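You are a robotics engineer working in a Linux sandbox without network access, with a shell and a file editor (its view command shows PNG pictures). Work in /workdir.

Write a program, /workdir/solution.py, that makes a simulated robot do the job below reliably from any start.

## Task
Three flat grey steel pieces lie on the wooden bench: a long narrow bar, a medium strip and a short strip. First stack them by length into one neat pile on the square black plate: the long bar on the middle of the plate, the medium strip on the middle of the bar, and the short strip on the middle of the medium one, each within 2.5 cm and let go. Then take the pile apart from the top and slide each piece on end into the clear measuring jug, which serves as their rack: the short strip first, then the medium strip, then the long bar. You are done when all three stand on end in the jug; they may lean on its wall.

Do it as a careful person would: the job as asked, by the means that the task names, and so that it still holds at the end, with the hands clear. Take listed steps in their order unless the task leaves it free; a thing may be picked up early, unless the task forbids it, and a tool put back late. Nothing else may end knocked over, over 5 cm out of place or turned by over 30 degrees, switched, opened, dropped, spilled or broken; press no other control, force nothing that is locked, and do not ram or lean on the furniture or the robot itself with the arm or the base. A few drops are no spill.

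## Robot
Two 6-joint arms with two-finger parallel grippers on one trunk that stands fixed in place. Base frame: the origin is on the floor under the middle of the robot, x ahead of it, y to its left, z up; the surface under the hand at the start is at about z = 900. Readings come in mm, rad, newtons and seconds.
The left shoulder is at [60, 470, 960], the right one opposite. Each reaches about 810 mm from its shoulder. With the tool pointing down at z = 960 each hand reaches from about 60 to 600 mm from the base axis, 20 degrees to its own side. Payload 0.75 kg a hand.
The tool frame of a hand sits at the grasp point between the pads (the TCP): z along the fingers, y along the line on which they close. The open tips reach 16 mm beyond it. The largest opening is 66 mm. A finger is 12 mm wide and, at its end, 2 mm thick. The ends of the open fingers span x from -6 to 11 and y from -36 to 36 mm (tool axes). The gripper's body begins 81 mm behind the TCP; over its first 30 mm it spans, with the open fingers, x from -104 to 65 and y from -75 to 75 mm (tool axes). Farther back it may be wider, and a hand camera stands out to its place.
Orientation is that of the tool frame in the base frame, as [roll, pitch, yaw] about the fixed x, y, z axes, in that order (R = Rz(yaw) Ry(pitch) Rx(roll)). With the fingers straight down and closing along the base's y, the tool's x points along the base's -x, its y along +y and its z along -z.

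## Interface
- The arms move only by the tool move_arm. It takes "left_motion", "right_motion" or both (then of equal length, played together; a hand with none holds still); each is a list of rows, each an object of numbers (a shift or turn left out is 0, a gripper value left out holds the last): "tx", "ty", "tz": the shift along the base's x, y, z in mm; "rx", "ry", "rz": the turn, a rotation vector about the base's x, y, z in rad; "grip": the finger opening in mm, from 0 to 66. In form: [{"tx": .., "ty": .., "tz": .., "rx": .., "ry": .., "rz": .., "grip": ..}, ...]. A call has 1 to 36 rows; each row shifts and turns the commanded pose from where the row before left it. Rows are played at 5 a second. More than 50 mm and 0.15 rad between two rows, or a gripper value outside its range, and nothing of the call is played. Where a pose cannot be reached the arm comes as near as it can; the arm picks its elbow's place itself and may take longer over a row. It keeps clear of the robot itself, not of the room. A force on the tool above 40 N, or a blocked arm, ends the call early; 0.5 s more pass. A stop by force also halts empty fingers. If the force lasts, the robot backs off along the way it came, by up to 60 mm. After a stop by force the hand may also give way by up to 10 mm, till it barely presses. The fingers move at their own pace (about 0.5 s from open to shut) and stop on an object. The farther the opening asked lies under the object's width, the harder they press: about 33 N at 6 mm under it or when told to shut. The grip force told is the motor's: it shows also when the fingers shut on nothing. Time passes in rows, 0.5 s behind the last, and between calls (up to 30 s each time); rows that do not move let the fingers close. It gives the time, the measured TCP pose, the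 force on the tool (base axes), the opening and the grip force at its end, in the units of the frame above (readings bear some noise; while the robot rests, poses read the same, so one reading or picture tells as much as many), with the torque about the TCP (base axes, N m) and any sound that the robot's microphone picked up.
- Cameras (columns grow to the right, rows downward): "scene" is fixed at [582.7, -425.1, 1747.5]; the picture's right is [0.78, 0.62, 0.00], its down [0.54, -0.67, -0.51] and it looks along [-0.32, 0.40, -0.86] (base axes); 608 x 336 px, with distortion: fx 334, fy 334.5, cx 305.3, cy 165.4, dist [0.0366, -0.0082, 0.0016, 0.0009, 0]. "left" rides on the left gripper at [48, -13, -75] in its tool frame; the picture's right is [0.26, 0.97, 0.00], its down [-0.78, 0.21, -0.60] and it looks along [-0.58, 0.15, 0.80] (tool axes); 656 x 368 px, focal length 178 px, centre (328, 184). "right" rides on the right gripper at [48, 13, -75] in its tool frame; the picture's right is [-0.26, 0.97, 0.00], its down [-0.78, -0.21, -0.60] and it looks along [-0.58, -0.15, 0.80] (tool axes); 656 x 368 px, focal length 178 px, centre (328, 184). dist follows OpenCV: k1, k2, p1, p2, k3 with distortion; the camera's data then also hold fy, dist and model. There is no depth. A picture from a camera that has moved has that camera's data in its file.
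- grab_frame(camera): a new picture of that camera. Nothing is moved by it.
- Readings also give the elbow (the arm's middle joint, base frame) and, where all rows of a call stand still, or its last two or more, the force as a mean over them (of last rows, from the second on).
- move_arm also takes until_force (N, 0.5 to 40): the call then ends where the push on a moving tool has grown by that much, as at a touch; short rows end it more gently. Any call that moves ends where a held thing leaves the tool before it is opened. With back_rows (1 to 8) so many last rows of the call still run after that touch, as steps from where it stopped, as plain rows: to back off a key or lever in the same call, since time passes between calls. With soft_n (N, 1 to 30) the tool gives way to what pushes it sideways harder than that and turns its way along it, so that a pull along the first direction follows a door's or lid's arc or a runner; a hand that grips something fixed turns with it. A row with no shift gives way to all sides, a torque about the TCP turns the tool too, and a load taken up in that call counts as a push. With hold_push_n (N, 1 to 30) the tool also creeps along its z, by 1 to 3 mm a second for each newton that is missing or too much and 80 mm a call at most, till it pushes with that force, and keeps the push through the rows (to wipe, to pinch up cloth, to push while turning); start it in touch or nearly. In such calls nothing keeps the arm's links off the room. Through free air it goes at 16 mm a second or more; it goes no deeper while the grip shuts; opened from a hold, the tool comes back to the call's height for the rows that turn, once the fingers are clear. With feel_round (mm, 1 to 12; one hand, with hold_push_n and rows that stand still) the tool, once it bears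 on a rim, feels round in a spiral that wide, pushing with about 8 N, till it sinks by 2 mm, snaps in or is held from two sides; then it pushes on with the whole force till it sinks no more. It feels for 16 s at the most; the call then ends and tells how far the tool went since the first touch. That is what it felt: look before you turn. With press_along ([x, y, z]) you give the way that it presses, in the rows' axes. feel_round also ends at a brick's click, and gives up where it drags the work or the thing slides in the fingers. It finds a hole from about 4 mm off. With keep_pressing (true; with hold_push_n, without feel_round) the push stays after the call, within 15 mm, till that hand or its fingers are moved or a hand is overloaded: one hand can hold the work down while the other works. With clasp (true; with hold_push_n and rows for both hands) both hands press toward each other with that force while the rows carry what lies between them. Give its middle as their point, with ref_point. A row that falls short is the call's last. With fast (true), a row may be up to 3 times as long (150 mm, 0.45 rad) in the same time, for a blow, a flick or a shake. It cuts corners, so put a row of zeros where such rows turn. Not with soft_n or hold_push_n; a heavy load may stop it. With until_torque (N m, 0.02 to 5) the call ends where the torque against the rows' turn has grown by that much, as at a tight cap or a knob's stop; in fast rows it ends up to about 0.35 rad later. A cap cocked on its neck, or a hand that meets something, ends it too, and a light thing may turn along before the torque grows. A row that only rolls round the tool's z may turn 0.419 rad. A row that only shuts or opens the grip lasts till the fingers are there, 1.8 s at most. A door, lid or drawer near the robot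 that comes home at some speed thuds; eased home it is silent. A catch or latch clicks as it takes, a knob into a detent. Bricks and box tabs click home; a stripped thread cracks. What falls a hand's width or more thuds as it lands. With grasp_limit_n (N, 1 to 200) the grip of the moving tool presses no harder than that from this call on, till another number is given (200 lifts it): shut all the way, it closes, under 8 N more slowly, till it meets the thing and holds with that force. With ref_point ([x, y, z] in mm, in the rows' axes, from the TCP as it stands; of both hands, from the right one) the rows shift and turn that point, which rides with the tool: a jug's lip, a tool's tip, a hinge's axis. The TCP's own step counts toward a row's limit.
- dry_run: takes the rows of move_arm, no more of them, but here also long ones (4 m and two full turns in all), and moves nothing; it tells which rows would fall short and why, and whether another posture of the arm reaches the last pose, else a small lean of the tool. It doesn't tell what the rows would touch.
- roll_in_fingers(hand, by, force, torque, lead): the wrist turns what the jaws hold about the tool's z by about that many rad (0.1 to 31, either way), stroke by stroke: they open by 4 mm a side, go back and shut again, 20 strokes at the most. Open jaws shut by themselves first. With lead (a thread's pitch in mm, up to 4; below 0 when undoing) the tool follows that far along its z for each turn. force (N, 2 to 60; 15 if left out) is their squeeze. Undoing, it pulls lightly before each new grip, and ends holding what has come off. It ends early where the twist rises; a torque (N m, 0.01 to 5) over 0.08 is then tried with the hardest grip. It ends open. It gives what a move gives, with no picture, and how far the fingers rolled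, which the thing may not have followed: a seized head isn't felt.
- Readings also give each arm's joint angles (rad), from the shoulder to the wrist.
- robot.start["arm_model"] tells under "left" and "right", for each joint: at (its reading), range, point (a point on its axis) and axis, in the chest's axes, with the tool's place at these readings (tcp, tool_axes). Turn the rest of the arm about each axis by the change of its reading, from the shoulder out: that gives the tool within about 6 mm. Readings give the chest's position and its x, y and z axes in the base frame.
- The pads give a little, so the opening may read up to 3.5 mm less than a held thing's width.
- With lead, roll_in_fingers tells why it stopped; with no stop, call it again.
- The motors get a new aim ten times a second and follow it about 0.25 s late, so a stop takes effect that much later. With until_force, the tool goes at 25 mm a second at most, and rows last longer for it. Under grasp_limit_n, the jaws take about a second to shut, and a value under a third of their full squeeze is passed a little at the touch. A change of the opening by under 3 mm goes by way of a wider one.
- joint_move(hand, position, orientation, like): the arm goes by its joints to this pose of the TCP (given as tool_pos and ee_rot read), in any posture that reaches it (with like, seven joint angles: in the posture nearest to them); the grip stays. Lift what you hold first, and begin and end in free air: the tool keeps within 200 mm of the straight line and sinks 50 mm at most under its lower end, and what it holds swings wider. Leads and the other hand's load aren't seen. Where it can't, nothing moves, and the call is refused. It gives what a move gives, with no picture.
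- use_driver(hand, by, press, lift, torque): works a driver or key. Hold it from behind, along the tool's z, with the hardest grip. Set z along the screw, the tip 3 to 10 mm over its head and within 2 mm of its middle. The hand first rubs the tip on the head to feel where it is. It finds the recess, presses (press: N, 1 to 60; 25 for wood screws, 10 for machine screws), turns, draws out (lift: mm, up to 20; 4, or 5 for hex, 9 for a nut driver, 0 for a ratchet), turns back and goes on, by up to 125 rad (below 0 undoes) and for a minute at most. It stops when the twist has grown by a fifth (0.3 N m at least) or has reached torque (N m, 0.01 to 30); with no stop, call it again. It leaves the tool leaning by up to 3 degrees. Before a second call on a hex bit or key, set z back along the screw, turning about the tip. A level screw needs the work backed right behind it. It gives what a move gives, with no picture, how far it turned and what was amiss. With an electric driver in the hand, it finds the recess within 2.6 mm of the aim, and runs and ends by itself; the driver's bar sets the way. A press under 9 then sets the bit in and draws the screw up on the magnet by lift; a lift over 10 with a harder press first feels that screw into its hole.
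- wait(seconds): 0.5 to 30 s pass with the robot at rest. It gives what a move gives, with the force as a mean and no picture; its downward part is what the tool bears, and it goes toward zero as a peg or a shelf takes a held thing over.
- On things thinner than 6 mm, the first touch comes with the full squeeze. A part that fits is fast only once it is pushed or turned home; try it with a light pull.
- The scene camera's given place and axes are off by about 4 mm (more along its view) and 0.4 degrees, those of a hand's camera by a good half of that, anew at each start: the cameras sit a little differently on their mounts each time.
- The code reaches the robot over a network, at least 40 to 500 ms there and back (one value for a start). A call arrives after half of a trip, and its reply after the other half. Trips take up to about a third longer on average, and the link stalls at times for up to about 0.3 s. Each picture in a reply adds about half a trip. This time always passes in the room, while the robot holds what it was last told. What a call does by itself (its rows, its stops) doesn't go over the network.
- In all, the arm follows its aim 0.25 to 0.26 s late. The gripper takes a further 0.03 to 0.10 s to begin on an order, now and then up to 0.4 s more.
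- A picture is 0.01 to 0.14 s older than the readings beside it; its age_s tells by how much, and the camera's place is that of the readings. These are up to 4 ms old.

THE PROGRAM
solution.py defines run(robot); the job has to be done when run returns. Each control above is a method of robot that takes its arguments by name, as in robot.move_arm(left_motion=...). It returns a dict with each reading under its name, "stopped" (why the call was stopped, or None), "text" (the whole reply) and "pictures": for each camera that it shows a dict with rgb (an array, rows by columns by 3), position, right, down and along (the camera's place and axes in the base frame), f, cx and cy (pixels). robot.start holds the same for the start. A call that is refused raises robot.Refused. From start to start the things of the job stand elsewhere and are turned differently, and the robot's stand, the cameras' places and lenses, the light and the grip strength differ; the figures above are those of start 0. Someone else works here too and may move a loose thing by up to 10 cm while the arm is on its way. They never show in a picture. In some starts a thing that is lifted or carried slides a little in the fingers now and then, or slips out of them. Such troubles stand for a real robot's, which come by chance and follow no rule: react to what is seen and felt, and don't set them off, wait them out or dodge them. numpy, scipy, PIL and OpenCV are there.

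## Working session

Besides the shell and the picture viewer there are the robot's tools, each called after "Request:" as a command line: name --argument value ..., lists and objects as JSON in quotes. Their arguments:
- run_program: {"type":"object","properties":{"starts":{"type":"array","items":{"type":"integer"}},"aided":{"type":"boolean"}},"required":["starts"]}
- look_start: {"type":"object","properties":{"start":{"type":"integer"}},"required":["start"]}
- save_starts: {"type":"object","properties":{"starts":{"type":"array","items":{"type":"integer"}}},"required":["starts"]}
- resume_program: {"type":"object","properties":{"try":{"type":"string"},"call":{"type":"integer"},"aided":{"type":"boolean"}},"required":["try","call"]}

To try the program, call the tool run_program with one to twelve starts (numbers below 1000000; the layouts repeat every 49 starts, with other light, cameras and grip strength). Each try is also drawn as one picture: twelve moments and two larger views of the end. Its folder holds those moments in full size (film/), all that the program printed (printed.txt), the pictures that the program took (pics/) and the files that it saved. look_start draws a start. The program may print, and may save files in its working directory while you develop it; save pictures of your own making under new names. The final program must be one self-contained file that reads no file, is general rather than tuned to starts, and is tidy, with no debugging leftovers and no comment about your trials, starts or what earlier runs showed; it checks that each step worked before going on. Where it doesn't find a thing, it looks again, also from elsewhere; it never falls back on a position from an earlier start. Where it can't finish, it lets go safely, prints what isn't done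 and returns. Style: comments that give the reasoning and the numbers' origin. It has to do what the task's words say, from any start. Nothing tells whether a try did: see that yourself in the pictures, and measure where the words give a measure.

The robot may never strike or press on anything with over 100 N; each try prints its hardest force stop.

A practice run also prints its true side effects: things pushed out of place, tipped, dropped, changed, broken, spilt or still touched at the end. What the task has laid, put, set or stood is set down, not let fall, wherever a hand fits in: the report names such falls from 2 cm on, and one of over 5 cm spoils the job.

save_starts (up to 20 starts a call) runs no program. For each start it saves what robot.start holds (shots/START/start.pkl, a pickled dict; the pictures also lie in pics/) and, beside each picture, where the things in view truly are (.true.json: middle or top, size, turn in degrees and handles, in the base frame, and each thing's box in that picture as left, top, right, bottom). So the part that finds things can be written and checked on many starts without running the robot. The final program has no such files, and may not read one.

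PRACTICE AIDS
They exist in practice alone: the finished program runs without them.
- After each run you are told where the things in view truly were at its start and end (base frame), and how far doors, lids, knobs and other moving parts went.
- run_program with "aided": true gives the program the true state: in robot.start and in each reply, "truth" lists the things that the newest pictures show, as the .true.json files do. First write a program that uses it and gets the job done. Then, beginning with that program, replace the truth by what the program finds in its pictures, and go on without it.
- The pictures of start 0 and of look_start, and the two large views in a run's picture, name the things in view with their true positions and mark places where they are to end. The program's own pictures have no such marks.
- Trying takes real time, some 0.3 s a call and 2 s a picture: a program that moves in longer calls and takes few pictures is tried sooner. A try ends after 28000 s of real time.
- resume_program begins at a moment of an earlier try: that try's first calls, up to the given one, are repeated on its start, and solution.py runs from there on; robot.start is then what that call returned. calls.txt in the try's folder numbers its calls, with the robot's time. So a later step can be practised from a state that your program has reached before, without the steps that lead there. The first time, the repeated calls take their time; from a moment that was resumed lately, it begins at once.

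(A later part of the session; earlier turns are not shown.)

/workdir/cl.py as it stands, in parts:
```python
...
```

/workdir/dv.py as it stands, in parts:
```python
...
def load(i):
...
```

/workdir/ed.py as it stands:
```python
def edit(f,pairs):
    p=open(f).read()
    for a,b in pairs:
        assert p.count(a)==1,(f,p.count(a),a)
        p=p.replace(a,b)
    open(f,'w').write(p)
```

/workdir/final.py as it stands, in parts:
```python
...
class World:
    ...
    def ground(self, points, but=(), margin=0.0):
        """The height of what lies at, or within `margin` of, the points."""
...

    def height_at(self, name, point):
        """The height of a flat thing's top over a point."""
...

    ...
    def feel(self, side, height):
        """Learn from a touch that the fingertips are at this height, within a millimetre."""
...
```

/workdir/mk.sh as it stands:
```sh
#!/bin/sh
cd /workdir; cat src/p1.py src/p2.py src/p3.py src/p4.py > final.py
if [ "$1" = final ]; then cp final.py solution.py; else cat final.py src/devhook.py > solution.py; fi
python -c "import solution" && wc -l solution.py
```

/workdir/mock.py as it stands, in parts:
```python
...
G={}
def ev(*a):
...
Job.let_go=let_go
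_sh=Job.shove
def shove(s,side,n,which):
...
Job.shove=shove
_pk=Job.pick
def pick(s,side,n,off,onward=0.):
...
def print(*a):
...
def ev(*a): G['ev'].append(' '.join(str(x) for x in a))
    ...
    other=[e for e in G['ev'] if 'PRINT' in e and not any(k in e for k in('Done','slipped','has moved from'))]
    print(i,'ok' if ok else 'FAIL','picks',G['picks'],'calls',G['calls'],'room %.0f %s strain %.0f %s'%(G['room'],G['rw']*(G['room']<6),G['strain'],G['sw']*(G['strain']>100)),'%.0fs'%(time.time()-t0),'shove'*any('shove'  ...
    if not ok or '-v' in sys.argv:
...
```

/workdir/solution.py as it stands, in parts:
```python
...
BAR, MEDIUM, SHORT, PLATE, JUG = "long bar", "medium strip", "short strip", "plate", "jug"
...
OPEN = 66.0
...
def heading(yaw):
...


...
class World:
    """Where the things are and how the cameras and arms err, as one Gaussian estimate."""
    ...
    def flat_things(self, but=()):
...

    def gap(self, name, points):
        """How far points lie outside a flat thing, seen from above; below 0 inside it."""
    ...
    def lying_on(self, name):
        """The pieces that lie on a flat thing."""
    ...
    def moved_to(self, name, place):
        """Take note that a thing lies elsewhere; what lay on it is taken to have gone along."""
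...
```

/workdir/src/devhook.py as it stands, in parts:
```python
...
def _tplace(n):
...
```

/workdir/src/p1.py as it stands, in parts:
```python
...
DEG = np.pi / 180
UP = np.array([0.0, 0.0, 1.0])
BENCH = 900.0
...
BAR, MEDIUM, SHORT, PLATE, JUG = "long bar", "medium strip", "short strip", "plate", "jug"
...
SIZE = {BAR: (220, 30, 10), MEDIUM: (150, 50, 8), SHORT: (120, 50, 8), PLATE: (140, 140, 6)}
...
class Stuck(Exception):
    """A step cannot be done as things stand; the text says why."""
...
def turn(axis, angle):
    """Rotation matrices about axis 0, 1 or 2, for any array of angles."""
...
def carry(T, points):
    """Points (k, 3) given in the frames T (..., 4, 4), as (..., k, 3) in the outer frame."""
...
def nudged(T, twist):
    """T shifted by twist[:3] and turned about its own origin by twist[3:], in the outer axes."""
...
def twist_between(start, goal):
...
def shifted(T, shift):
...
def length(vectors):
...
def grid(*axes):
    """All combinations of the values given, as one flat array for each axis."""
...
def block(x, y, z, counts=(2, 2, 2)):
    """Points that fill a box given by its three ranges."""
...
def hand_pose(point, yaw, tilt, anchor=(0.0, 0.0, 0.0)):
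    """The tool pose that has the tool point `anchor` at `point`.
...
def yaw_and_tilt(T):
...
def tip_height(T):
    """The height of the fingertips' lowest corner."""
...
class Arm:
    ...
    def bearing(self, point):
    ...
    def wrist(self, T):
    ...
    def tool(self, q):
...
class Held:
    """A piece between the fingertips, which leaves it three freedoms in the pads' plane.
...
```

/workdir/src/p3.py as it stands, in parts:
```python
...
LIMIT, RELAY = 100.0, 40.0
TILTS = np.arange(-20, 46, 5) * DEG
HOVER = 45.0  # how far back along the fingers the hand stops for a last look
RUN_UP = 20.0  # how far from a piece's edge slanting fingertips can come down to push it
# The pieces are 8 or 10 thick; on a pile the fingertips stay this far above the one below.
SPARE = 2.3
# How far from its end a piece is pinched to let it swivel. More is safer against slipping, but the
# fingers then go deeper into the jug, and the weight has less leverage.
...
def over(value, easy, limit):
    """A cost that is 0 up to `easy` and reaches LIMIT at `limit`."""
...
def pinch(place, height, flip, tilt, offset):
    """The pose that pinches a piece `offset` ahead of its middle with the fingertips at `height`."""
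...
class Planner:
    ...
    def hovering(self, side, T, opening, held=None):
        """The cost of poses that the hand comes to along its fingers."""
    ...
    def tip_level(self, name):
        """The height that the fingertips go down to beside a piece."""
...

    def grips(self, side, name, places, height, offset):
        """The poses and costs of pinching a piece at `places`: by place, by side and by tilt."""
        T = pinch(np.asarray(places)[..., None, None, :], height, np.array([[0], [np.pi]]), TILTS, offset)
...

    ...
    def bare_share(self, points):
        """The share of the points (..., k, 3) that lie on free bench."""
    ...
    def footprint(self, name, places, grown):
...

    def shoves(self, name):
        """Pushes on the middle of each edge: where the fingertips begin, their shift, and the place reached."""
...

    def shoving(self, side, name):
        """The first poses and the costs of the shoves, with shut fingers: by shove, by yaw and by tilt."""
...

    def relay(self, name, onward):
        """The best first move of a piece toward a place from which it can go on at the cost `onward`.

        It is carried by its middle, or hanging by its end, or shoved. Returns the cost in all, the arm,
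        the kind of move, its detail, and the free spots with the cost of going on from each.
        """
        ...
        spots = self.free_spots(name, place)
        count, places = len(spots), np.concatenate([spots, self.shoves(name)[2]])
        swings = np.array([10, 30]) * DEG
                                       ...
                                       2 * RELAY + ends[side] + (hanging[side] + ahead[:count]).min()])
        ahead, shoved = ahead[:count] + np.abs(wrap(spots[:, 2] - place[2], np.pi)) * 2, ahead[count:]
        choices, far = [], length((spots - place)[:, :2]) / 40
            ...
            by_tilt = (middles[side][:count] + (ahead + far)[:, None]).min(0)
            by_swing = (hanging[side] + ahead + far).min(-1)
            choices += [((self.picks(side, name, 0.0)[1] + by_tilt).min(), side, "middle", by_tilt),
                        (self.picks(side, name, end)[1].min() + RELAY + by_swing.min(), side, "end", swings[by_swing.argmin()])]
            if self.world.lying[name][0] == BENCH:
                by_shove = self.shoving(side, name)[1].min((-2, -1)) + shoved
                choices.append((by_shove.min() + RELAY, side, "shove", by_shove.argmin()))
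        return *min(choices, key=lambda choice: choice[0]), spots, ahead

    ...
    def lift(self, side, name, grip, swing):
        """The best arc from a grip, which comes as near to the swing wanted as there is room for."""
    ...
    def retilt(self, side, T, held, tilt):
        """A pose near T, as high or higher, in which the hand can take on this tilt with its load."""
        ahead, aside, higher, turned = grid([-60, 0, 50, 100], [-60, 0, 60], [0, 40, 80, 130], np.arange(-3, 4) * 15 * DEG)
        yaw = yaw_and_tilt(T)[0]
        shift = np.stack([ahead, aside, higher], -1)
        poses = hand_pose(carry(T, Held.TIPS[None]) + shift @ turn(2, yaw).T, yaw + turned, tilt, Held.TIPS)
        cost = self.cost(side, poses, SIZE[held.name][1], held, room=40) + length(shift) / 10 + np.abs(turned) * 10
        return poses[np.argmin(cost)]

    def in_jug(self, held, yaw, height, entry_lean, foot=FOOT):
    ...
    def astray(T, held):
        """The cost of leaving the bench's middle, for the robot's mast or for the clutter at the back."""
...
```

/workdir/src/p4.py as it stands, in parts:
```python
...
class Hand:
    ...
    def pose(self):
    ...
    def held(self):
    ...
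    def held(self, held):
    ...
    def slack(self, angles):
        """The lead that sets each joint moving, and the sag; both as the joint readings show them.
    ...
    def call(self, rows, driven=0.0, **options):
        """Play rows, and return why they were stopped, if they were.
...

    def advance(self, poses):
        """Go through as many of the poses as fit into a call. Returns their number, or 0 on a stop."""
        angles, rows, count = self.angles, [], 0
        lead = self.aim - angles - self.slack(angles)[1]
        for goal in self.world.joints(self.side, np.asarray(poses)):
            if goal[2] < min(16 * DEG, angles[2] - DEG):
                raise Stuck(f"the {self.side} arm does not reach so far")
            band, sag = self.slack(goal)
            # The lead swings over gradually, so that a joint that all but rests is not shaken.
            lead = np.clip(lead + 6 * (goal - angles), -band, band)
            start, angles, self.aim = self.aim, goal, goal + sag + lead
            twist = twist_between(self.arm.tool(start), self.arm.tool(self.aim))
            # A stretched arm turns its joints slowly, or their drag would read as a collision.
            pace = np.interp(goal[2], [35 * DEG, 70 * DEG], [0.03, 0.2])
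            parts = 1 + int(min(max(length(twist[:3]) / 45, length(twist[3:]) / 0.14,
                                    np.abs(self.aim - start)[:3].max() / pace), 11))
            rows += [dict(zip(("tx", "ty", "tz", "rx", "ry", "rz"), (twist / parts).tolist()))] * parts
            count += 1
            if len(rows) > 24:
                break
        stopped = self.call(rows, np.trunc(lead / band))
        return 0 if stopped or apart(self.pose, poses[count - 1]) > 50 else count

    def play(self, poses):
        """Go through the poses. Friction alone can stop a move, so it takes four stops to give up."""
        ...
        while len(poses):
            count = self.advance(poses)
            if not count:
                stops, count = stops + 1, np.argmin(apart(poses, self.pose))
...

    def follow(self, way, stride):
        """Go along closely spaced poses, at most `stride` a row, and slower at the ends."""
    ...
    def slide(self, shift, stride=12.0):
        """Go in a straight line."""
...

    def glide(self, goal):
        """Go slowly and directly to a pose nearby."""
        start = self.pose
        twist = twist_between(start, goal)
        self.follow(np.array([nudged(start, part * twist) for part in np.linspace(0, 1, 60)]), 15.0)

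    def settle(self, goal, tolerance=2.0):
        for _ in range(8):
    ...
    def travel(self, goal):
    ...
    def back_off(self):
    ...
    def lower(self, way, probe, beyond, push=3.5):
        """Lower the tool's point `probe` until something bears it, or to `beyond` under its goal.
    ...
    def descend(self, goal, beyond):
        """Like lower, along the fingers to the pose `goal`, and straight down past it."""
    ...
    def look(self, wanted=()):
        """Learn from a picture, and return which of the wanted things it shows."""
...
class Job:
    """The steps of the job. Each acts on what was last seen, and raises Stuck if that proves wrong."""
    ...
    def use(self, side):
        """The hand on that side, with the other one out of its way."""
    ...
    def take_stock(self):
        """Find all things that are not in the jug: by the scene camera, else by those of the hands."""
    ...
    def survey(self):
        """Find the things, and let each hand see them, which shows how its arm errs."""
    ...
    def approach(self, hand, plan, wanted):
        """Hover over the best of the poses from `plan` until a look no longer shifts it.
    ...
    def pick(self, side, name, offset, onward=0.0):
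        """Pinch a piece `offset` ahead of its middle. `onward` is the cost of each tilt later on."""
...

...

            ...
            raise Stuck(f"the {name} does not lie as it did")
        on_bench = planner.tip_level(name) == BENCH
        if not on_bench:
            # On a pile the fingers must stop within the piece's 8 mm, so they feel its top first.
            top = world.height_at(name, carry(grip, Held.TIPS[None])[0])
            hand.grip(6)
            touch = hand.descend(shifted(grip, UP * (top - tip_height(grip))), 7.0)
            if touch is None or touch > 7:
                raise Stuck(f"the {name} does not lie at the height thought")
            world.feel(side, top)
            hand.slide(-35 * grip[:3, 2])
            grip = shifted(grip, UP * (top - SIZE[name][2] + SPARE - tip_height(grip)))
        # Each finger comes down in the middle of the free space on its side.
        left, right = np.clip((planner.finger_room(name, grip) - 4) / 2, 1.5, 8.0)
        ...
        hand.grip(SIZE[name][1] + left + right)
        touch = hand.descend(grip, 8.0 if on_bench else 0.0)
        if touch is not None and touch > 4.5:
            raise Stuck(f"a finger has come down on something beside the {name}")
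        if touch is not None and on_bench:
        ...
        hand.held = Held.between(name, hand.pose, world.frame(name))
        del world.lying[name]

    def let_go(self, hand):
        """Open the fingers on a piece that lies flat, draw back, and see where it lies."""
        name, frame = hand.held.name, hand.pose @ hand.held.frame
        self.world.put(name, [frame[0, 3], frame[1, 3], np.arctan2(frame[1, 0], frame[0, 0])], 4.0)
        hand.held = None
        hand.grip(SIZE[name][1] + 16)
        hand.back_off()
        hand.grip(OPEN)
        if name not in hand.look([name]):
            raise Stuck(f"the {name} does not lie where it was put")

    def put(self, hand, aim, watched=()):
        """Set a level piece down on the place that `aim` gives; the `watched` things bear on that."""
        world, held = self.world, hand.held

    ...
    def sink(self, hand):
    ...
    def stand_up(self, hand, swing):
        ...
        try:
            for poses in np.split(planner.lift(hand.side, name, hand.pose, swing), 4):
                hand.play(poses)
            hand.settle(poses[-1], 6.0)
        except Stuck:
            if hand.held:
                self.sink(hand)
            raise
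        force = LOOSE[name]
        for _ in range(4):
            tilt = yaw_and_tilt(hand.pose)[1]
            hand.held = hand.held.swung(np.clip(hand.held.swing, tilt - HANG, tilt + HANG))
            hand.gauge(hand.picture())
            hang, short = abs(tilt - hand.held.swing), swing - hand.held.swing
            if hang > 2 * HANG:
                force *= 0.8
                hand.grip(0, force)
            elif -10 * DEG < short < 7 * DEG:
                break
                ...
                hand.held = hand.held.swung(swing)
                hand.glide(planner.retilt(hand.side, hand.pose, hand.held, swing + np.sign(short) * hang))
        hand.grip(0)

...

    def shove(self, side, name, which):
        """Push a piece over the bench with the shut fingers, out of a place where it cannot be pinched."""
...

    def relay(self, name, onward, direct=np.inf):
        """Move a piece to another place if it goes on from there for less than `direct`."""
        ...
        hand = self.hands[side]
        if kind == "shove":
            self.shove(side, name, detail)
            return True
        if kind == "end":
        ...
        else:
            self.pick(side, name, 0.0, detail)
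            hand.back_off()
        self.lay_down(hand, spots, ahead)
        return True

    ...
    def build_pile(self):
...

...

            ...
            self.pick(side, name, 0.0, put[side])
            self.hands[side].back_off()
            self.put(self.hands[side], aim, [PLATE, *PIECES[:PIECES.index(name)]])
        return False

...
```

```bash
cd /workdir; export OMP_NUM_THREADS=1; python cl.py runs/018_start17 732 752 sawn | grep -v wait | cut -c1-190; python cl.py runs/018_start17 382 392 long short| grep -v wait | cut -c1-230;  python cl.py runs/018_start17 462 472 long short| grep -v wait | cut -c1-230; python cl.py runs/018_start17 499 510 short| grep -v wait | cut -c1-230
```

```text
732 r 1 cmd [-1.  -0.5 -2.4] [-0.3  0.5  0.1] got [-0.6  0.4 -3.5] at [617.3 -97.9 921. ] F [-23.6, -15.3, -3.1] w 46.4  ('sawn ', [619.0, -99.0, 911.0], 0)
733 grab_frame {'camera': 'right'}
734 r 1 cmd [0 0 0] [0. 0. 0.] got [ 0.3 -0.2  0.1] at [617.6 -98.1 921.1] F [-20.6, -13.6, -0.1] w 29.8 0.0 ('sawn ', [620.0, -100.0, 911.0], 0)
735 r 4 cmd [-19.3 -14.   49.9] [ 1.3 -1.9  0. ] got [-20.7 -15.8   2.6] at [ 596.9 -113.9  923.7] F [-1.1, -2.2, -0.8] w 29.8  ('sawn ', [599.0, -116.0, 914.0], 2)
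737 r 2 cmd [-0.4  1.4 41.1] [ 2.7 -2.7 -0.1] got [0.6 3.6 5.5] at [ 597.4 -110.3  928.7] F [27.0, 18.0, -9.0] w 29.8  ('sawn ', [600.0, -112.0, 919.0], 1)
738 r 2 cmd [-4.9 -6.9 24.7] [ 0.3 -1.6 -0.3] got [-2.4 -4.4 -7. ] at [ 595.  -114.7  921.7] F [-20.1, -13.4, -7.0] w 29.8  ('sawn ', [597.0, -116.0, 911.0], 0)
740 r 3 cmd [-6.  -3.5 50.2] [ 2.5 -3.2  0.1] got [-1.7 -0.5 -0.5] at [ 593.3 -114.9  921.3] F [1.3, 0.3, 1.1] w 29.8  ('sawn ', [595.0, -117.0, 911.0], 0)
742 r 3 cmd [-4.1 -3.5 50.8] [ 2.1 -3.4 -0.2] got [-0.5 -2.1  0.3] at [ 592.8 -117.   921.6] F [-18.3, -12.1, -3.6] w 29.8  ('sawn ', [594.0, -119.0, 911.0], 0)
744 r 3 cmd [-4.5 -1.4 50. ] [ 2.3 -2.8  0.2] got [-2.7 -1.3 -0.1] at [ 590.2 -118.2  921.5] F [-1.3, -1.9, -1.1] w 29.8  ('sawn ', [592.0, -120.0, 911.0], 0)
746 l 1 cmd [0 0 0] [0. 0. 0.] got [0. 0. 0.] at [ 302.5  557.9 1178.9] F [-0.2, 0.6, 0.1] w 65.9 66.0 ('sawn ', [592.0, -120.0, 911.0], 1)
747 r 4 cmd [-21.  -14.5  40.5] [ 0.6 -0.4 -0.1] got [-21.  -12.2  12.4] at [ 569.2 -130.4  933.9] F [23.1, 16.1, -8.1] w 29.8  ('sawn ', [570.0, -132.0, 923.0], 1)
748 r 2 cmd [-1.1 -5.6 22.6] [ 0.4 -2.  -0.1] got [ 0.3 -4.  23.2] at [ 569.5 -134.4  957.1] F [23.0, 15.7, -6.9] w 29.8  ('sawn ', [571.0, -135.0, 947.0], 1)
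749 r 3 cmd [-7.9 -7.8 -0.5] [  0.4  -1.6 -10. ] got [ -7.9 -10.5  -0.3] at [ 561.6 -144.9  956.8] F [23.2, 16.3, -5.6] w 29.8  ('sawn ', [562.0, -146.0, 945.0], 2)
750 r 7 cmd [-29.  -41.8 -15.3] [  1.4  -2.6 -41.8] got [-31.8 -42.7  13.2] at [ 529.8 -187.6  970. ] F [-14.1, -14.3, -5.5] w 29.8  ('sawn ', [528.0, -189.0, 952.0], 5)
751 r 4 cmd [-12.5 -14.7 -11.8] [  0.3  -0.8 -14.3] got [-13.3 -15.1 -10.6] at [ 516.5 -202.7  959.4] F [-15.5, -17.3, -6.0] w 29.8  ('sawn ', [514.0, -205.0, 940.0], 5)
752 grab_frame {'camera': 'right'}
382 r 1 cmd [0 0 0] [0. 0. 0.] got [-0.3 -0.3  0.5] at [528.  -86.6 925.6] F [17.8, 14.9, 0.2] w 49.6 0.0 ('long ', [527.0, -86.0, 910.0], 4) ('short', [443.0, -87.0, 911.0], 6)
383 r 4 cmd [-14.8  -8.9  33.5] [ 0.2 -0.  -0.2] got [-10.6  -5.4   0.2] at [517.4 -92.  925.8] F [0.1, 1.3, 1.7] w 49.6  ('long ', [516.0, -92.0, 909.0], 4) ('short', [432.0, -92.0, 911.0], 6)
385 r 4 cmd [-8.7 -2.6 45.2] [ 2. -2. -0.] got [-4.  -2.9  0.4] at [513.5 -94.9 925.8] F [5.3, 5.5, 2.7] w 49.6  ('long ', [512.0, -95.0, 909.0], 4) ('short', [428.0, -94.0, 911.0], 6)
387 r 4 cmd [-5.3  0.6 45. ] [ 2.9 -2.5  0.2] got [-0.8  0.4  0.6] at [512.9 -94.3 926.2] F [-11.4, -11.4, -0.2] w 49.6  ('long ', [511.0, -94.0, 910.0], 4) ('short', [427.0, -93.0, 911.0], 6)
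389 r 4 cmd [-4.1 -0.3 44.8] [ 2.6 -2.9 -0.2] got [ 0.7 -0.6 -0.3] at [513.6 -94.9 925.7] F [2.7, 4.5, 1.5] w 49.6  ('long ', [512.0, -95.0, 909.0], 4) ('short', [426.0, -93.0, 911.0], 6)
391 l 1 cmd [0 0 0] [0. 0. 0.] got [0. 0. 0.] at [ 304.5  557.2 1176.5] F [0.1, -0.6, 0.4] w 65.7 66.0 ('long ', [512.0, -94.0, 909.0], 4) ('short', [426.0, -93.0, 911.0], 6)
392 r 4 cmd [-18.3  -6.7  44.7] [ 0.7 -0.3  0.1] got [-13.6  -7.7   7.2] at [ 500.1 -102.5  932.6] F [-2.4, -1.7, -2.9] w 49.6  ('long ', [498.0, -102.0, 915.0], 8) ('short', [413.0, -99.0, 912.0], 8)
462 r 1 cmd [-0.4 -2.4 -2.1] [-0.7  0.6 -0.6] got [-1.6 -2.3 -6.6] at [497.8 -96.6 924.2] F [-17.1, -16.2, -3.9] w 65.5  ('long ', [496.0, -96.0, 908.0], 3) ('short', [409.0, -97.0, 910.0], 6)
463 grab_frame {'camera': 'right'}
464 r 1 cmd [0 0 0] [0. 0. 0.] got [-0.1  0.5 -0.6] at [497.7 -96.1 923.6] F [-0.5, -0.9, 4.3] w 50.2 0.0 ('long ', [495.0, -96.0, 908.0], 3) ('short', [409.0, -97.0, 910.0], 6)
465 r 4 cmd [-14.1  -4.2  52.9] [ 1.5 -1.2  0.4] got [-9.3 -5.  17.5] at [ 488.4 -101.1  941.1] F [22.6, 18.8, -7.5] w 49.9  ('long ', [486.0, -100.0, 925.0], 12) ('short', [400.0, -99.0, 916.0], 12)
466 r 2 cmd [-2.  -2.6 28.2] [ 1.  -1.6 -0.3] got [-3.1 -2.7  3.1] at [ 485.3 -103.8  944.2] F [4.4, 5.6, 0.7] w 50.0  ('long ', [484.0, -103.0, 928.0], 14) ('short', [398.0, -101.0, 917.0], 14)
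468 r 2 cmd [-4.9  1.  42.7] [ 2.9 -2.3 -0.3] got [-3.  -1.4  9.4] at [ 482.3 -105.6  952.8] F [2.4, 0.5, -16.7] w 50.0  ('long ', [480.0, -104.0, 936.0], 18) ('short', [395.0, -101.0, 920.0], 18)
469 r 1 cmd [ 5.1  0.7 14. ] [ 1.2 -2.   0.3] got [ 3.2  2.2 12.8] at [ 485.5 -103.4  965.6] F [2.0, 1.6, -14.7] w 50.0  ('long ', [484.0, -102.0, 949.0], 23) ('short', [393.0, -103.0, 923.0], 23)
470 r 3 cmd [-16.8 -38.  -11.1] [ 0.2 -0.3 -3.7] got [-15.3 -33.6   7.2] at [ 470.2 -137.   972.8] F [19.6, 17.7, -1.5] w 49.9  ('long ', [470.0, -135.0, 955.0], 35) ('short', [379.0, -128.0, 904.0], 0)
471 r 3 cmd [-20.4 -61.3 -21.1] [ 2.6 -5.8  6.2] got [-13.8 -44.8  -1.4] at [ 456.4 -181.8  971.4] F [-12.8, -10.0, -4.3] w 0.0  ('long ', [470.0, -171.0, 912.0], 20) ('short', [379.0, -128.0, 904.0], 0)
499 l 3 cmd [ 3.6 -0.9 58.2] [-8.7 -4.2  0.2] got [ 2.7 -1.  22.2] at [368.1 -92.1 941.1] F [12.3, -20.0, -4.9] w 49.6  ('short', [381.0, -129.0, 918.0], 13)
500 l 3 cmd [  1.8 -15.2  42.2] [-7.8 -3.9 -0.4] got [  3.5 -15.7  35.7] at [ 371.6 -107.8  976.8] F [7.6, -13.2, -6.4] w 49.9  ('short', [382.0, -140.0, 940.0], 37)
501 l 3 cmd [ 10.4 -22.2   5.4] [-5.8 -2.5 -0.1] got [  9.1 -20.2  36.5] at [ 380.7 -128.  1013.3] F [-10.7, 20.7, -5.2] w 49.9  ('short', [388.0, -153.0, 968.0], 56)
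502 l 3 cmd [ 1.6  0.2 41.1] [-7.1 -3.1  0.3] got [ 3.5 -7.8 -0.1] at [ 384.2 -135.8 1013.2] F [1.4, -3.5, 0.3] w 49.9  ('short', [391.0, -162.0, 969.0], 55)
504 l 2 cmd [ 1.5  9.6 41.5] [-2.8 -2.  -0.1] got [ 1.6  6.5 10. ] at [ 385.7 -129.2 1022.6] F [14.2, -27.1, -1.9] w 49.9  ('short', [393.0, -155.0, 978.0], 55)
505 l 1 cmd [-3.4 -7.2 21.1] [-2.4 -0.8 -0.1] got [ 1.7 -6.6 22.8] at [ 387.4 -135.8 1045.4] F [-1.4, 2.9, -10.6] w 49.9  ('short', [394.0, -161.0, 1000.0], 58)
506 l 1 cmd [ -3.4   2.8 -17.2] [ 1.7  1.  -0.3] got [ -4.    1.9 -11.6] at [ 383.4 -133.9 1033.8] F [12.6, -21.2, -2.7] w 49.9  ('short', [389.0, -156.0, 987.0], 62)
507 grab_frame {'camera': 'left'}
508 l 3 cmd [ 2.2  1.3 -0.3] [-5.4 -1.9 -6.5] got [-1.8 -1.1 -8.7] at [ 381.6 -135.  1025.1] F [16.0, -23.0, -5.7] w 49.8  ('short', [387.0, -159.0, 978.0], 60)
509 l 4 cmd [ -0.2  -2.4 -14.2] [-7.5 -1.7 -9.6] got [-0.6  2.2 21.2] at [ 381.  -132.8 1046.3] F [0.4, -4.0, 1.5] w 49.8  ('short', [383.0, -156.0, 995.0], 63)
510 grab_frame {'camera': 'left'}
```

```bash
cd /workdir; cat o1.txt o2.txt | sed 's/take_stock\/use\/park[^ ]*\[[^]]*\]//; s/slide_in\/follow\[.*\] strain/.. strain/' | cut -c1-200
```

```text
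0 ok picks 8 calls 215 room -1 [ 20.9 -46.9 -38. ] -1 z1015 w50 [73.  38.5] strain 49  49s shove the right hand cannot get to its place.
2 ok picks 6 calls 169 room -12 .. strain 12  11s 
4 ok picks 7 calls 187 room 8  strain 2  50s 
6 ok picks 9 calls 238 room 7  strain 8  55s 
8 ok picks 9 calls 260 room -12 slide_in/travel/follow[ 8. 27. 16.] 28 z1086 w50 [-28.9  16.1] strain 234 stand_up/glide/follow[-57.8  39.8  19.9   5.5  95.6  -7.2] 49s  the left arm does not reach so
10 ok picks 8 calls 211 room 8  strain 33  39s 
12 ok picks 10 calls 253 room -1 [ 20.9 -46.9 -38. ] -1 z1016 w50 [-55.3  33.5] strain 175  45s 
14 ok picks 9 calls 232 room -0 .. strain 30  30s 
16 ok picks 10 calls 262 room -1 stand_up[-7.  34.5 -2. ] 43 z1027 w50 [-77.9  39.2] strain 44  49s  the left arm does not reach so far.
18 ok picks 8 calls 211 room -1 .. strain 49  19s 
20 ok picks 6 calls 169 room 8  strain 49  13s 
22 ok picks 6 calls 170 room 8  strain 14  14s 
24 ok picks 6 calls 192 room 8  strain 18  10s 
26 ok picks 6 calls 169 room -0 .. strain 27  8s 
28 ok picks 9 calls 264 room -6 [ 24.3 -49.2 -47. ] -6 z1015 w50 [-34.3  38.5] strain 33  26s  the jug stands out of reach.
30 ok picks 12 calls 302 room 8  strain 220 relay/stand_up/glide/follow[ 42.   45.6  20.3  -0.1 100.3   0.2] 47s 
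32 ok picks 7 calls 202 room -6 .. strain 12  29s 
34 ok picks 6 calls 187 room 8  strain 15  12s 
36 ok picks 7 calls 191 room -1 [ 20.9 -46.9 -38. ] -1 z1015 w50 [51.  38.5] strain 28  26s 
38 ok picks 9 calls 224 room -1 [ 20.9 -46.9 -38. ] -1 z1015 w50 [50.9 38.5] strain 183  36s 
40 ok picks 9 calls 237 room 8  strain 187  22s 
42 ok picks 9 calls 272 room 8  strain 48  27s  the left arm does not reach so far. the left arm does not reach so far.
44 ok picks 8 calls 215 room 3 pick[ 25. -75. -81.] 3 z918 w66 [-0. 15.] strain 9  35s 
46 FAIL picks 11 calls 140 room 8  strain 37  30s  the left hand cannot get to its place. the left hand cannot get to its place.
      SLIP medium strip [369.7  31.3   0.9]
      PRINT Trying again: the medium strip has slipped out of the fingers.
      pick l med end [369.7  31.3  50. ] 208
      PRINT Trying again: the left hand cannot get to its place.
      pick l med end [369.7  31.3  50. ] 208
      PRINT Trying again: the left hand cannot get to its place.
      pick l med end [369.7  31.3  50. ] 208
      PRINT Trying again: the left hand cannot get to its place.
      pick l med end [369.7  31.3  50. ] 208
      PRINT Trying again: the left hand cannot get to its place.
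      pick l med end [369.7  31.3  50. ] 208
      PRINT Trying again: the left hand cannot get to its place.
      pick l med end [369.7  31.3  50. ] 208
      PRINT Given up: the left hand cannot get to its place. Not done: standing the medium strip in the jug, standing the long bar in the jug.
48 ok picks 12 calls 323 room -12 pick/approach/travel/follow[ 16.  50. -20.] -12 z994 w66 [-77.3  17.7] strain 377 stand_up/glide/follow[-35.9  42.5  16.8  -7.6 102.2  14.2] 29s  the left hand cannot
1 ok picks 6 calls 171 room 8  strain 906  20s 
3 ok picks 8 calls 209 room 8  strain 22  32s 
5 ok picks 6 calls 182 room 8  strain 44  35s shove
7 ok picks 7 calls 186 room 8  strain 8  25s 
9 ok picks 13 calls 322 room 8  strain 49  93s  the left arm does not reach so far.
11 ok picks 6 calls 175 room 8  strain 187  13s 
13 ok picks 6 calls 173 room 8  strain 17  27s 
15 ok picks 6 calls 170 room 8  strain 17  11s 
17 ok picks 11 calls 283 room -1 [ 20.9 -46.9 -38. ] -1 z1016 w50 [-51.2  33.5] strain 31  97s shove
19 ok picks 6 calls 169 room 8  strain 8  12s 
21 ok picks 6 calls 168 room -0 .. strain 38  15s 
23 ok picks 7 calls 204 room 15  strain 33  22s 
25 ok picks 10 calls 248 room 0 stand_up[-7.  34.5 -2. ] 24 z1040 w50 [-86.  35.] strain 14  22s 
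27 ok picks 10 calls 256 room 8  strain 22  42s shove
29 ok picks 8 calls 211 room 8  strain 26  33s 
31 ok picks 7 calls 188 room 8  strain 19  13s 
33 ok picks 9 calls 247 room 5 [ 20.9 -46.9 -38. ] 5 z1016 w50 [-31.9  18.5] strain 26  29s  the jug stands out of reach.
35 ok picks 8 calls 208 room 8  strain 11  34s 
37 ok picks 6 calls 212 room 0 [ 20.9  46.9 -38. ] 0 z1025 w50 [-29.   34.2] strain 17  27s 
39 ok picks 11 calls 270 room -1 [ 20.9  46.9 -38. ] -1 z1016 w50 [-31.2  33.5] strain 14  45s 
41 ok picks 10 calls 252 room -1 [ 18.5  44.5 -29. ] -1 z1024 w50 [-39.   54.2] strain 417  41s 
43 ok picks 7 calls 188 room 8  strain 47  22s 
45 ok picks 6 calls 173 room 8  strain 7  7s 
47 ok picks 8 calls 203 room 8  strain 20  10s 
```

```bash
cd /workdir; cat > e10.py <<'EOF'
from ed import edit
edit('src/p3.py',[
('''# The pieces are 8 or 10 thick; on a pile the fingertips stay this far above the one below.
SPARE = 2.3
''','''# On a pile the fingertips stay this far above a piece below that they could pinch as well.
SPARE = 2.5
'''),
('''    def grips(self, side, name, places, height, offset):
''','''    def flush(self, name, T):
        """Whether fingers that reach below a piece could also pinch another one under it."""
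        edges = block((-8, 8), (-SIZE[name][1] / 2, SIZE[name][1] / 2), (0, 0))
        edges = carry(pose(turn(2, yaw_and_tilt(T)[0]), carry(T, Held.TIPS[None])[0]), edges)
        return (self.world.ground(edges, [name, PLATE], margin=5) > BENCH).any()

    def grips(self, side, name, places, height, offset):
'''),
('''        """A pose near T, as high or higher, in which the hand can take on this tilt with its load."""
        ahead, aside, higher, turned = grid([-60, 0, 50, 100], [-60, 0, 60], [0, 40, 80, 130], np.arange(-3, 4) * 15 * DEG)
        yaw = yaw_and_tilt(T)[0]
        shift = np.stack([ahead, aside, higher], -1)
        poses = hand_pose(carry(T, Held.TIPS[None]) + shift @ turn(2, yaw).T, yaw + turned, tilt, Held.TIPS)
        cost = self.cost(side, poses, SIZE[held.name][1], held, room=40) + length(shift) / 10 + np.abs(turned) * 10
        return poses[np.argmin(cost)]
''','''        """A pose near T, as high or higher, in which the hand can take on this tilt with its load."""
        *shift, turned = grid([-220, -130, -60, 0, 60], [-120, -60, 0, 60, 120], [0, 40, 90], np.arange(-3, 4) * 20 * DEG)
        tips, shift = carry(T, Held.TIPS[None]), np.stack(shift, -1)
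        poses = hand_pose(tips + shift @ turn(2, self.world.arms[side].bearing(tips[0])).T,
                          yaw_and_tilt(T)[0] + turned, tilt, Held.TIPS)
        cost = self.cost(side, poses, SIZE[held.name][1], held, room=40) + self.astray(poses, held)
        return poses[np.argmin(cost + length(shift) / 10 + np.abs(turned) * 10)]
'''),
])
edit('src/p4.py',[
('''    def advance(self, poses):
        """Go through as many of the poses as fit into a call. Returns their number, or 0 on a stop."""
        angles, rows, count = self.angles, [], 0
        lead = self.aim - angles - self.slack(angles)[1]
        for goal in self.world.joints(self.side, np.asarray(poses)):
            if goal[2] < min(16 * DEG, angles[2] - DEG):
                raise Stuck(f"the {self.side} arm does not reach so far")
            band, sag = self.slack(goal)
            # The lead swings over gradually, so that a joint that all but rests is not shaken.
            lead = np.clip(lead + 6 * (goal - angles), -band, band)
            start, angles, self.aim = self.aim, goal, goal + sag + lead
            twist = twist_between(self.arm.tool(start), self.arm.tool(self.aim))
            # A stretched arm turns its joints slowly, or their drag would read as a collision.
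            pace = np.interp(goal[2], [35 * DEG, 70 * DEG], [0.03, 0.2])
            parts = 1 + int(min(max(length(twist[:3]) / 45, length(twist[3:]) / 0.14,
                                    np.abs(self.aim - start)[:3].max() / pace), 11))
            rows += [dict(zip(("tx", "ty", "tz", "rx", "ry", "rz"), (twist / parts).tolist()))] * parts
            count += 1
            if len(rows) > 24:
                break
''','''    def tacks(self, start, goal):
        """A step of the joints as one in which shoulder and elbow both lift, and one in which both lower.

        In a stretched arm, the friction of the two working against each other can read as the 40 N
        that stop a move. Returns each step's joints and its sense.
        """
        if (goal - start)[1] * (goal - start)[2] <= 0 or goal[2] > 70 * DEG:
            return [(goal, 0)]
        middle, T = goal.copy(), self.arm.tool(goal)
        middle[1:3] = max(start[1], goal[1]), min(start[2], goal[2])
        return [(self.arm.joints(shifted(T, self.arm.wrist(self.arm.tool(middle)) - self.arm.wrist(T))), 1), (goal, -1)]

    def advance(self, poses, tacking=False):
        """Go through as many of the poses as fit into a call. Returns their number, or 0 on a stop."""
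        angles, rows, count = self.angles, [], 0
        lead = self.aim - angles - self.slack(angles)[1]
        for joints in self.world.joints(self.side, np.asarray(poses)):
            if joints[2] < min(16 * DEG, angles[2] - DEG):
                raise Stuck(f"the {self.side} arm does not reach so far")
            for goal, sense in self.tacks(angles, joints) if tacking else [(joints, 0)]:
                band, sag = self.slack(goal)
                # The lead swings over gradually, so that a joint that all but rests is not shaken.
                lead = np.clip(lead + 6 * (goal - angles), -band, band)
                if sense:
                    lead[1:3] = sense * band[1], -sense * band[2]
                start, angles, self.aim = self.aim, goal, goal + sag + lead
                twist = twist_between(self.arm.tool(start), self.arm.tool(self.aim))
                # A stretched arm turns its joints slowly, or their drag would read as a collision.
                pace = np.interp(goal[2], [35 * DEG, 70 * DEG], [0.03, 0.2])
                parts = 1 + int(min(max(length(twist[:3]) / 45, length(twist[3:]) / 0.14,
                                        np.abs(self.aim - start)[:3].max() / pace), 7))
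                rows += [dict(zip(("tx", "ty", "tz", "rx", "ry", "rz"), (twist / parts).tolist()))] * parts
            count += 1
            if len(rows) > 20:
                break
'''),
('''            count = self.advance(poses)
''','''            count = self.advance(poses, tacking=stops > 0)
'''),
('''    def glide(self, goal):
        """Go slowly and directly to a pose nearby."""
        start = self.pose
        twist = twist_between(start, goal)
        self.follow(np.array([nudged(start, part * twist) for part in np.linspace(0, 1, 60)]), 15.0)

''',''),
('hand.glide(planner.retilt(','hand.travel(planner.retilt('),
('''        on_bench = planner.tip_level(name) == BENCH
        if not on_bench:
            # On a pile the fingers must stop within the piece's 8 mm, so they feel its top first.
            top = world.height_at(name, carry(grip, Held.TIPS[None])[0])
            hand.grip(6)
            touch = hand.descend(shifted(grip, UP * (top - tip_height(grip))), 7.0)
            if touch is None or touch > 7:
                raise Stuck(f"the {name} does not lie at the height thought")
            world.feel(side, top)
            hand.slide(-35 * grip[:3, 2])
            grip = shifted(grip, UP * (top - SIZE[name][2] + SPARE - tip_height(grip)))
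''','''        on_bench, flush = planner.tip_level(name) == BENCH, False
        if not on_bench:
            # The pictures give heights to 3 mm, too roughly for a pile, so the fingers feel its top first.
            top = world.height_at(name, carry(grip, Held.TIPS[None])[0])
            hand.grip(6)
            touch = hand.descend(shifted(grip, UP * (top - tip_height(grip))), 7.0)
            if touch is None or touch > 7:
                raise Stuck(f"the {name} does not lie at the height thought")
            world.feel(side, top)
            underside, flush = tip_height(hand.pose) - SIZE[name][2], planner.flush(name, grip)
            hand.slide(-35 * grip[:3, 2])
            grip = shifted(grip, UP * (underside + SPARE * flush - tip_height(grip)))
'''),
('''        touch = hand.descend(grip, 8.0 if on_bench else 0.0)
        if touch is not None and touch > 4.5:
''','''        for _ in range(4):
            touch = hand.descend(grip, 8.0 if on_bench else 0.0)
            if not flush or tip_height(hand.pose) > tip_height(grip) - SPARE + 0.7:
                break
            hand.slide(-25 * grip[:3, 2])  # a joint that breaks free can take the hand too deep
        else:
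            raise Stuck(f"the fingers do not stop level with the {name}")
        if touch is not None and touch > 4.5:
'''),
('''        del world.lying[name]

    def let_go''','''        del world.lying[name]
        if not offset:
            with self.lifting(hand):
                hand.back_off()

    @contextlib.contextmanager
    def lifting(self, hand):
        """A piece that cannot be lifted may be caught under another, so it is let go again."""
        try:
            yield
        except Stuck:
            if hand.held:
                self.sink(hand)
            raise

    def let_go'''),
('''        try:
            for poses in np.split(planner.lift(hand.side, name, hand.pose, swing), 4):
                hand.play(poses)
            hand.settle(poses[-1], 6.0)
        except Stuck:
            if hand.held:
                self.sink(hand)
            raise
''','''        with self.lifting(hand):
            for poses in np.split(planner.lift(hand.side, name, hand.pose, swing), 4):
                hand.play(poses)
        hand.settle(poses[-1], 6.0)
'''),
('''            self.pick(side, name, 0.0, detail)
            hand.back_off()
''','''            self.pick(side, name, 0.0, detail)
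'''),
('''            self.hands[side].back_off()
            self.put(self.hands[side], aim''','''            self.put(self.hands[side], aim'''),
])
EOF
python e10.py; ./mk.sh; export OMP_NUM_THREADS=1; (python mock.py 2 2 1 -v > o1.txt &); python mock.py 46 46 1 -v | head -30| cut -c1-150; cat o1.txt | cut -c1-200; ls runs/018_start17; sed -n 733,736p runs/018_start17/calls.txt | cut -c1-150
```

```text
2139 solution.py
46 ok picks 7 calls 192 room 8  strain 73  10s 
      pick r lon mid [ 510.  -76. -180.] 5
      pick r med mid [ 347. -171. -180.] 0
      pick l sho mid [ 473.  454. -180.] 0
      pick l sho end [ 347.   47. -120.] 0
      pick l med end [347.  47.  60.] 0
      SLIP medium strip [369.9  31.8   0.9]
      PRINT Trying again: the medium strip has slipped out of the fingers.
      pick l med end [369.9  31.8  50. ] 8
      MOVED jug [379.2 322.2  -0.4]
      pick l lon end [347.  47.  60.] 0
      PRINT Done: the pile was built, and all three pieces stand in the jug.
2 ok picks 6 calls 169 room -12 slide_in/follow[ 24.3 -52.2 -47. ] -12 z1019 w56 [-46.1  53.9] strain 13  10s 
      pick r lon mid [ 397. -174. -180.] 0
      pick r med mid [ 430. -238. -180.] 0
      pick l sho mid [ 369.  313. -180.] 0
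      MOVED jug [615.5  94.6  -3.4]
      pick l sho end [432. -25. -78.] 3
      pick l med end [432. -25. 102.] 2
      pick l lon end [432. -25. 102.] 2
      PRINT Done: the pile was built, and all three pieces stand in the jug.
calls.txt
film
film.png
log.pkl
log.txt
pics
printed.txt
solution.py
733 1109.8 s grab_frame
734 1111.3 s move_arm
735 1113.3 s move_arm
736 1115.0 s wait
```

```bash
cd /workdir; cp src/*.py bak/c6/; cat > e11.py <<'EOF'
from ed import edit
import re
s=open('src/p3.py').read()
a=s.index('    def shoves(self, name):');b=s.index('    def relay(self, name, onward):')
s=s[:a]+'''    def drags(self, name):
        """Ways to drag a piece: the points pressed on, their shifts, and the places reached."""
        place = self.world.place(name)
        # Pressed off its middle, a piece goes straight only along its length.
        kinds = [(0, eighth) for eighth in range(8)] + [(end, eighth) for end in (-0.3, 0.3) for eighth in (0, 4)]
        offset, eighth, distance = np.array([(*kind, distance) for kind in kinds for distance in (40, 80, 120)]).T
        shifts = heading(place[2] + eighth * np.pi / 4) * distance[:, None]
        return place * [1, 1, 0] + heading(place[2]) * SIZE[name][0] * offset[:, None], shifts, place + shifts

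    def dragging(self, side, name):
        """The first poses and the costs of the drags, with shut fingers: by drag, by yaw and by tilt."""
        world, place = self.world, self.world.place(name)
        points, shifts, ends = self.drags(name)
        yaws = world.arms[side].bearing(place) + np.arange(-3, 4)[:, None] * 30 * DEG
        tops = np.array([world.height_at(name, point) for point in points])
        T = pinch(points[:, None, None], tops[:, None, None], yaws, TILTS[1::3], 0.0)
        cost = np.maximum.reduce([self.hovering(side, shifted(T, part * shifts[:, None, None]), 0.0)
                                  for part in (0, 0.5, 1)]) + ((TILTS[1::3] - 10 * DEG) / (10 * DEG)) ** 2
        # On its way the piece must not come nearer to anything that it does not pass over.
        under = [other for other in world.flat_things([name]) if name in world.lying_on(other)]
        crowding = self.crowding(name, place + np.linspace(0, 1, 6)[:, None, None] * shifts, under)
        free = (crowding.max(0) < max(crowding[0, 0] + 10, 50)) & (self.bare_share(self.footprint(name, ends, 0.0)) > 0.8)
        beside = [other for other in under if other != PLATE]
        left_on = sum(np.mean(world.gap(other, self.footprint(name, ends, 12.0)) < 0, -1) for other in beside)
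        return T, cost + np.where(free, crowding[-1] + 2 * LIMIT * left_on + length(shifts) / 10, np.inf)[:, None, None]

'''+s[b:]
open('src/p3.py','w').write(s)
edit('src/p3.py',[
("RUN_UP = 20.0  # how far from a piece's edge slanting fingertips can come down to push it\n",''),
('or hanging by its end, or shoved.','or hanging by its end, or dragged.'),
('self.shoves(name)[2]','self.drags(name)[2]'),
('ahead, shoved = ','ahead, dragged = '),
('''            by_swing = (hanging[side] + ahead + far).min(-1)
''','''            by_swing = (hanging[side] + ahead + far).min(-1)
            by_drag = self.dragging(side, name)[1].min((-2, -1)) + dragged
'''),
('''swings[by_swing.argmin()])]
            if self.world.lying[name][0] == BENCH:
                by_shove = self.shoving(side, name)[1].min((-2, -1)) + shoved
                choices.append((by_shove.min() + RELAY, side, "shove", by_shove.argmin()))
''','''swings[by_swing.argmin()]),
                        (by_drag.min() + RELAY, side, "drag", by_drag.argmin())]
'''),
])
s=open('src/p4.py').read()
a=s.index('    def shove(self, side');b=s.index('    def relay(self, name, onward, direct')
s=s[:a]+'''    def drag(self, side, name, which):
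        """Slide a piece under the shut fingers, out of a place where it cannot be pinched."""
        hand, planner = self.use(side), self.planner
        start, seen = self.approach(hand, lambda: [v[which] for v in planner.dragging(side, name)], [name])
        if name not in seen:
            raise Stuck(f"the {name} does not lie as it did")
        _, shift, place = (v[which] for v in planner.drags(name))
        hand.grip(3)
        if hand.descend(start, 10.0) is None:
            raise Stuck(f"the {name} does not lie at the height thought")
        hand.advance(shifted(hand.pose, np.linspace(0, 1, 15)[1:, None] * shift), hold_push_n=8, press_along=[0, 0, -1])
        self.world.moved_to(name, place)
        hand.back_off()
        hand.grip(OPEN)
        if name not in hand.look([name]):
            self.take_stock()

'''+s[b:]
open('src/p4.py','w').write(s)
edit('src/p4.py',[
('''        if kind == "shove":
            self.shove(side, name, detail)
''','''        if kind == "drag":
            self.drag(side, name, detail)
'''),
('def advance(self, poses, tacking=False):','def advance(self, poses, tacking=False, **options):'),
('stopped = self.call(rows, np.trunc(lead / band))','stopped = self.call(rows, np.trunc(lead / band), **options)'),
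])
edit('src/devhook.py',[("'shove'","'drag'")])
s=open('mock.py').read()
a=s.index('_sh=Job.shove');b=s.index('_pk=Job.pick')
s=s[:a]+'''_sh=Job.drag
def drag(s,side,n,which):
    ev('drag',side,n,which)
    def p2(m,pl): G['t'].moved_to(m,pl);World.moved_to(s.world,m,pl)
    s.world.moved_to=p2
    try:_sh(s,side,n,which)
    finally: del s.world.moved_to
Job.drag=drag
'''+s[b:]
open('mock.py','w').write(s.replace("'shove'*any('shove'","'drag'*any('drag'"))
EOF
python e11.py; ./mk.sh; cat > dev/scratch1.py <<'EOF'
def _run(robot):
    job=Job(robot);job.survey();w,p=job.world,job.planner
    def drag(side,n,k):
        a=_tplace(n);job.drag(side,n,k);print('drag',n,k,'wanted',p.drags(n)[1][k],'got',(_tplace(n)-a)*[1,1,1/DEG],'est err',w.place(n)-_tplace(n),'plate',_tplace(PLATE),'bar',_tplace(BAR))
    def best(side,n,ks):
        c=p.dragging(side,n)[1].min((-2,-1));print(np.round(c));return min(ks,key=lambda k:c[k])
    drag('left',SHORT,best('left',SHORT,[7,19]))
    job.build_pile();job.build_pile()
    drag('right',MEDIUM,best('right',MEDIUM,[7,19]))
    drag('right',MEDIUM,best('right',MEDIUM,[1,4,7,10,13,16,19,22]))
EOF
cat dev/scratch1.py >> solution.py
```

```text
2138 solution.py
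```

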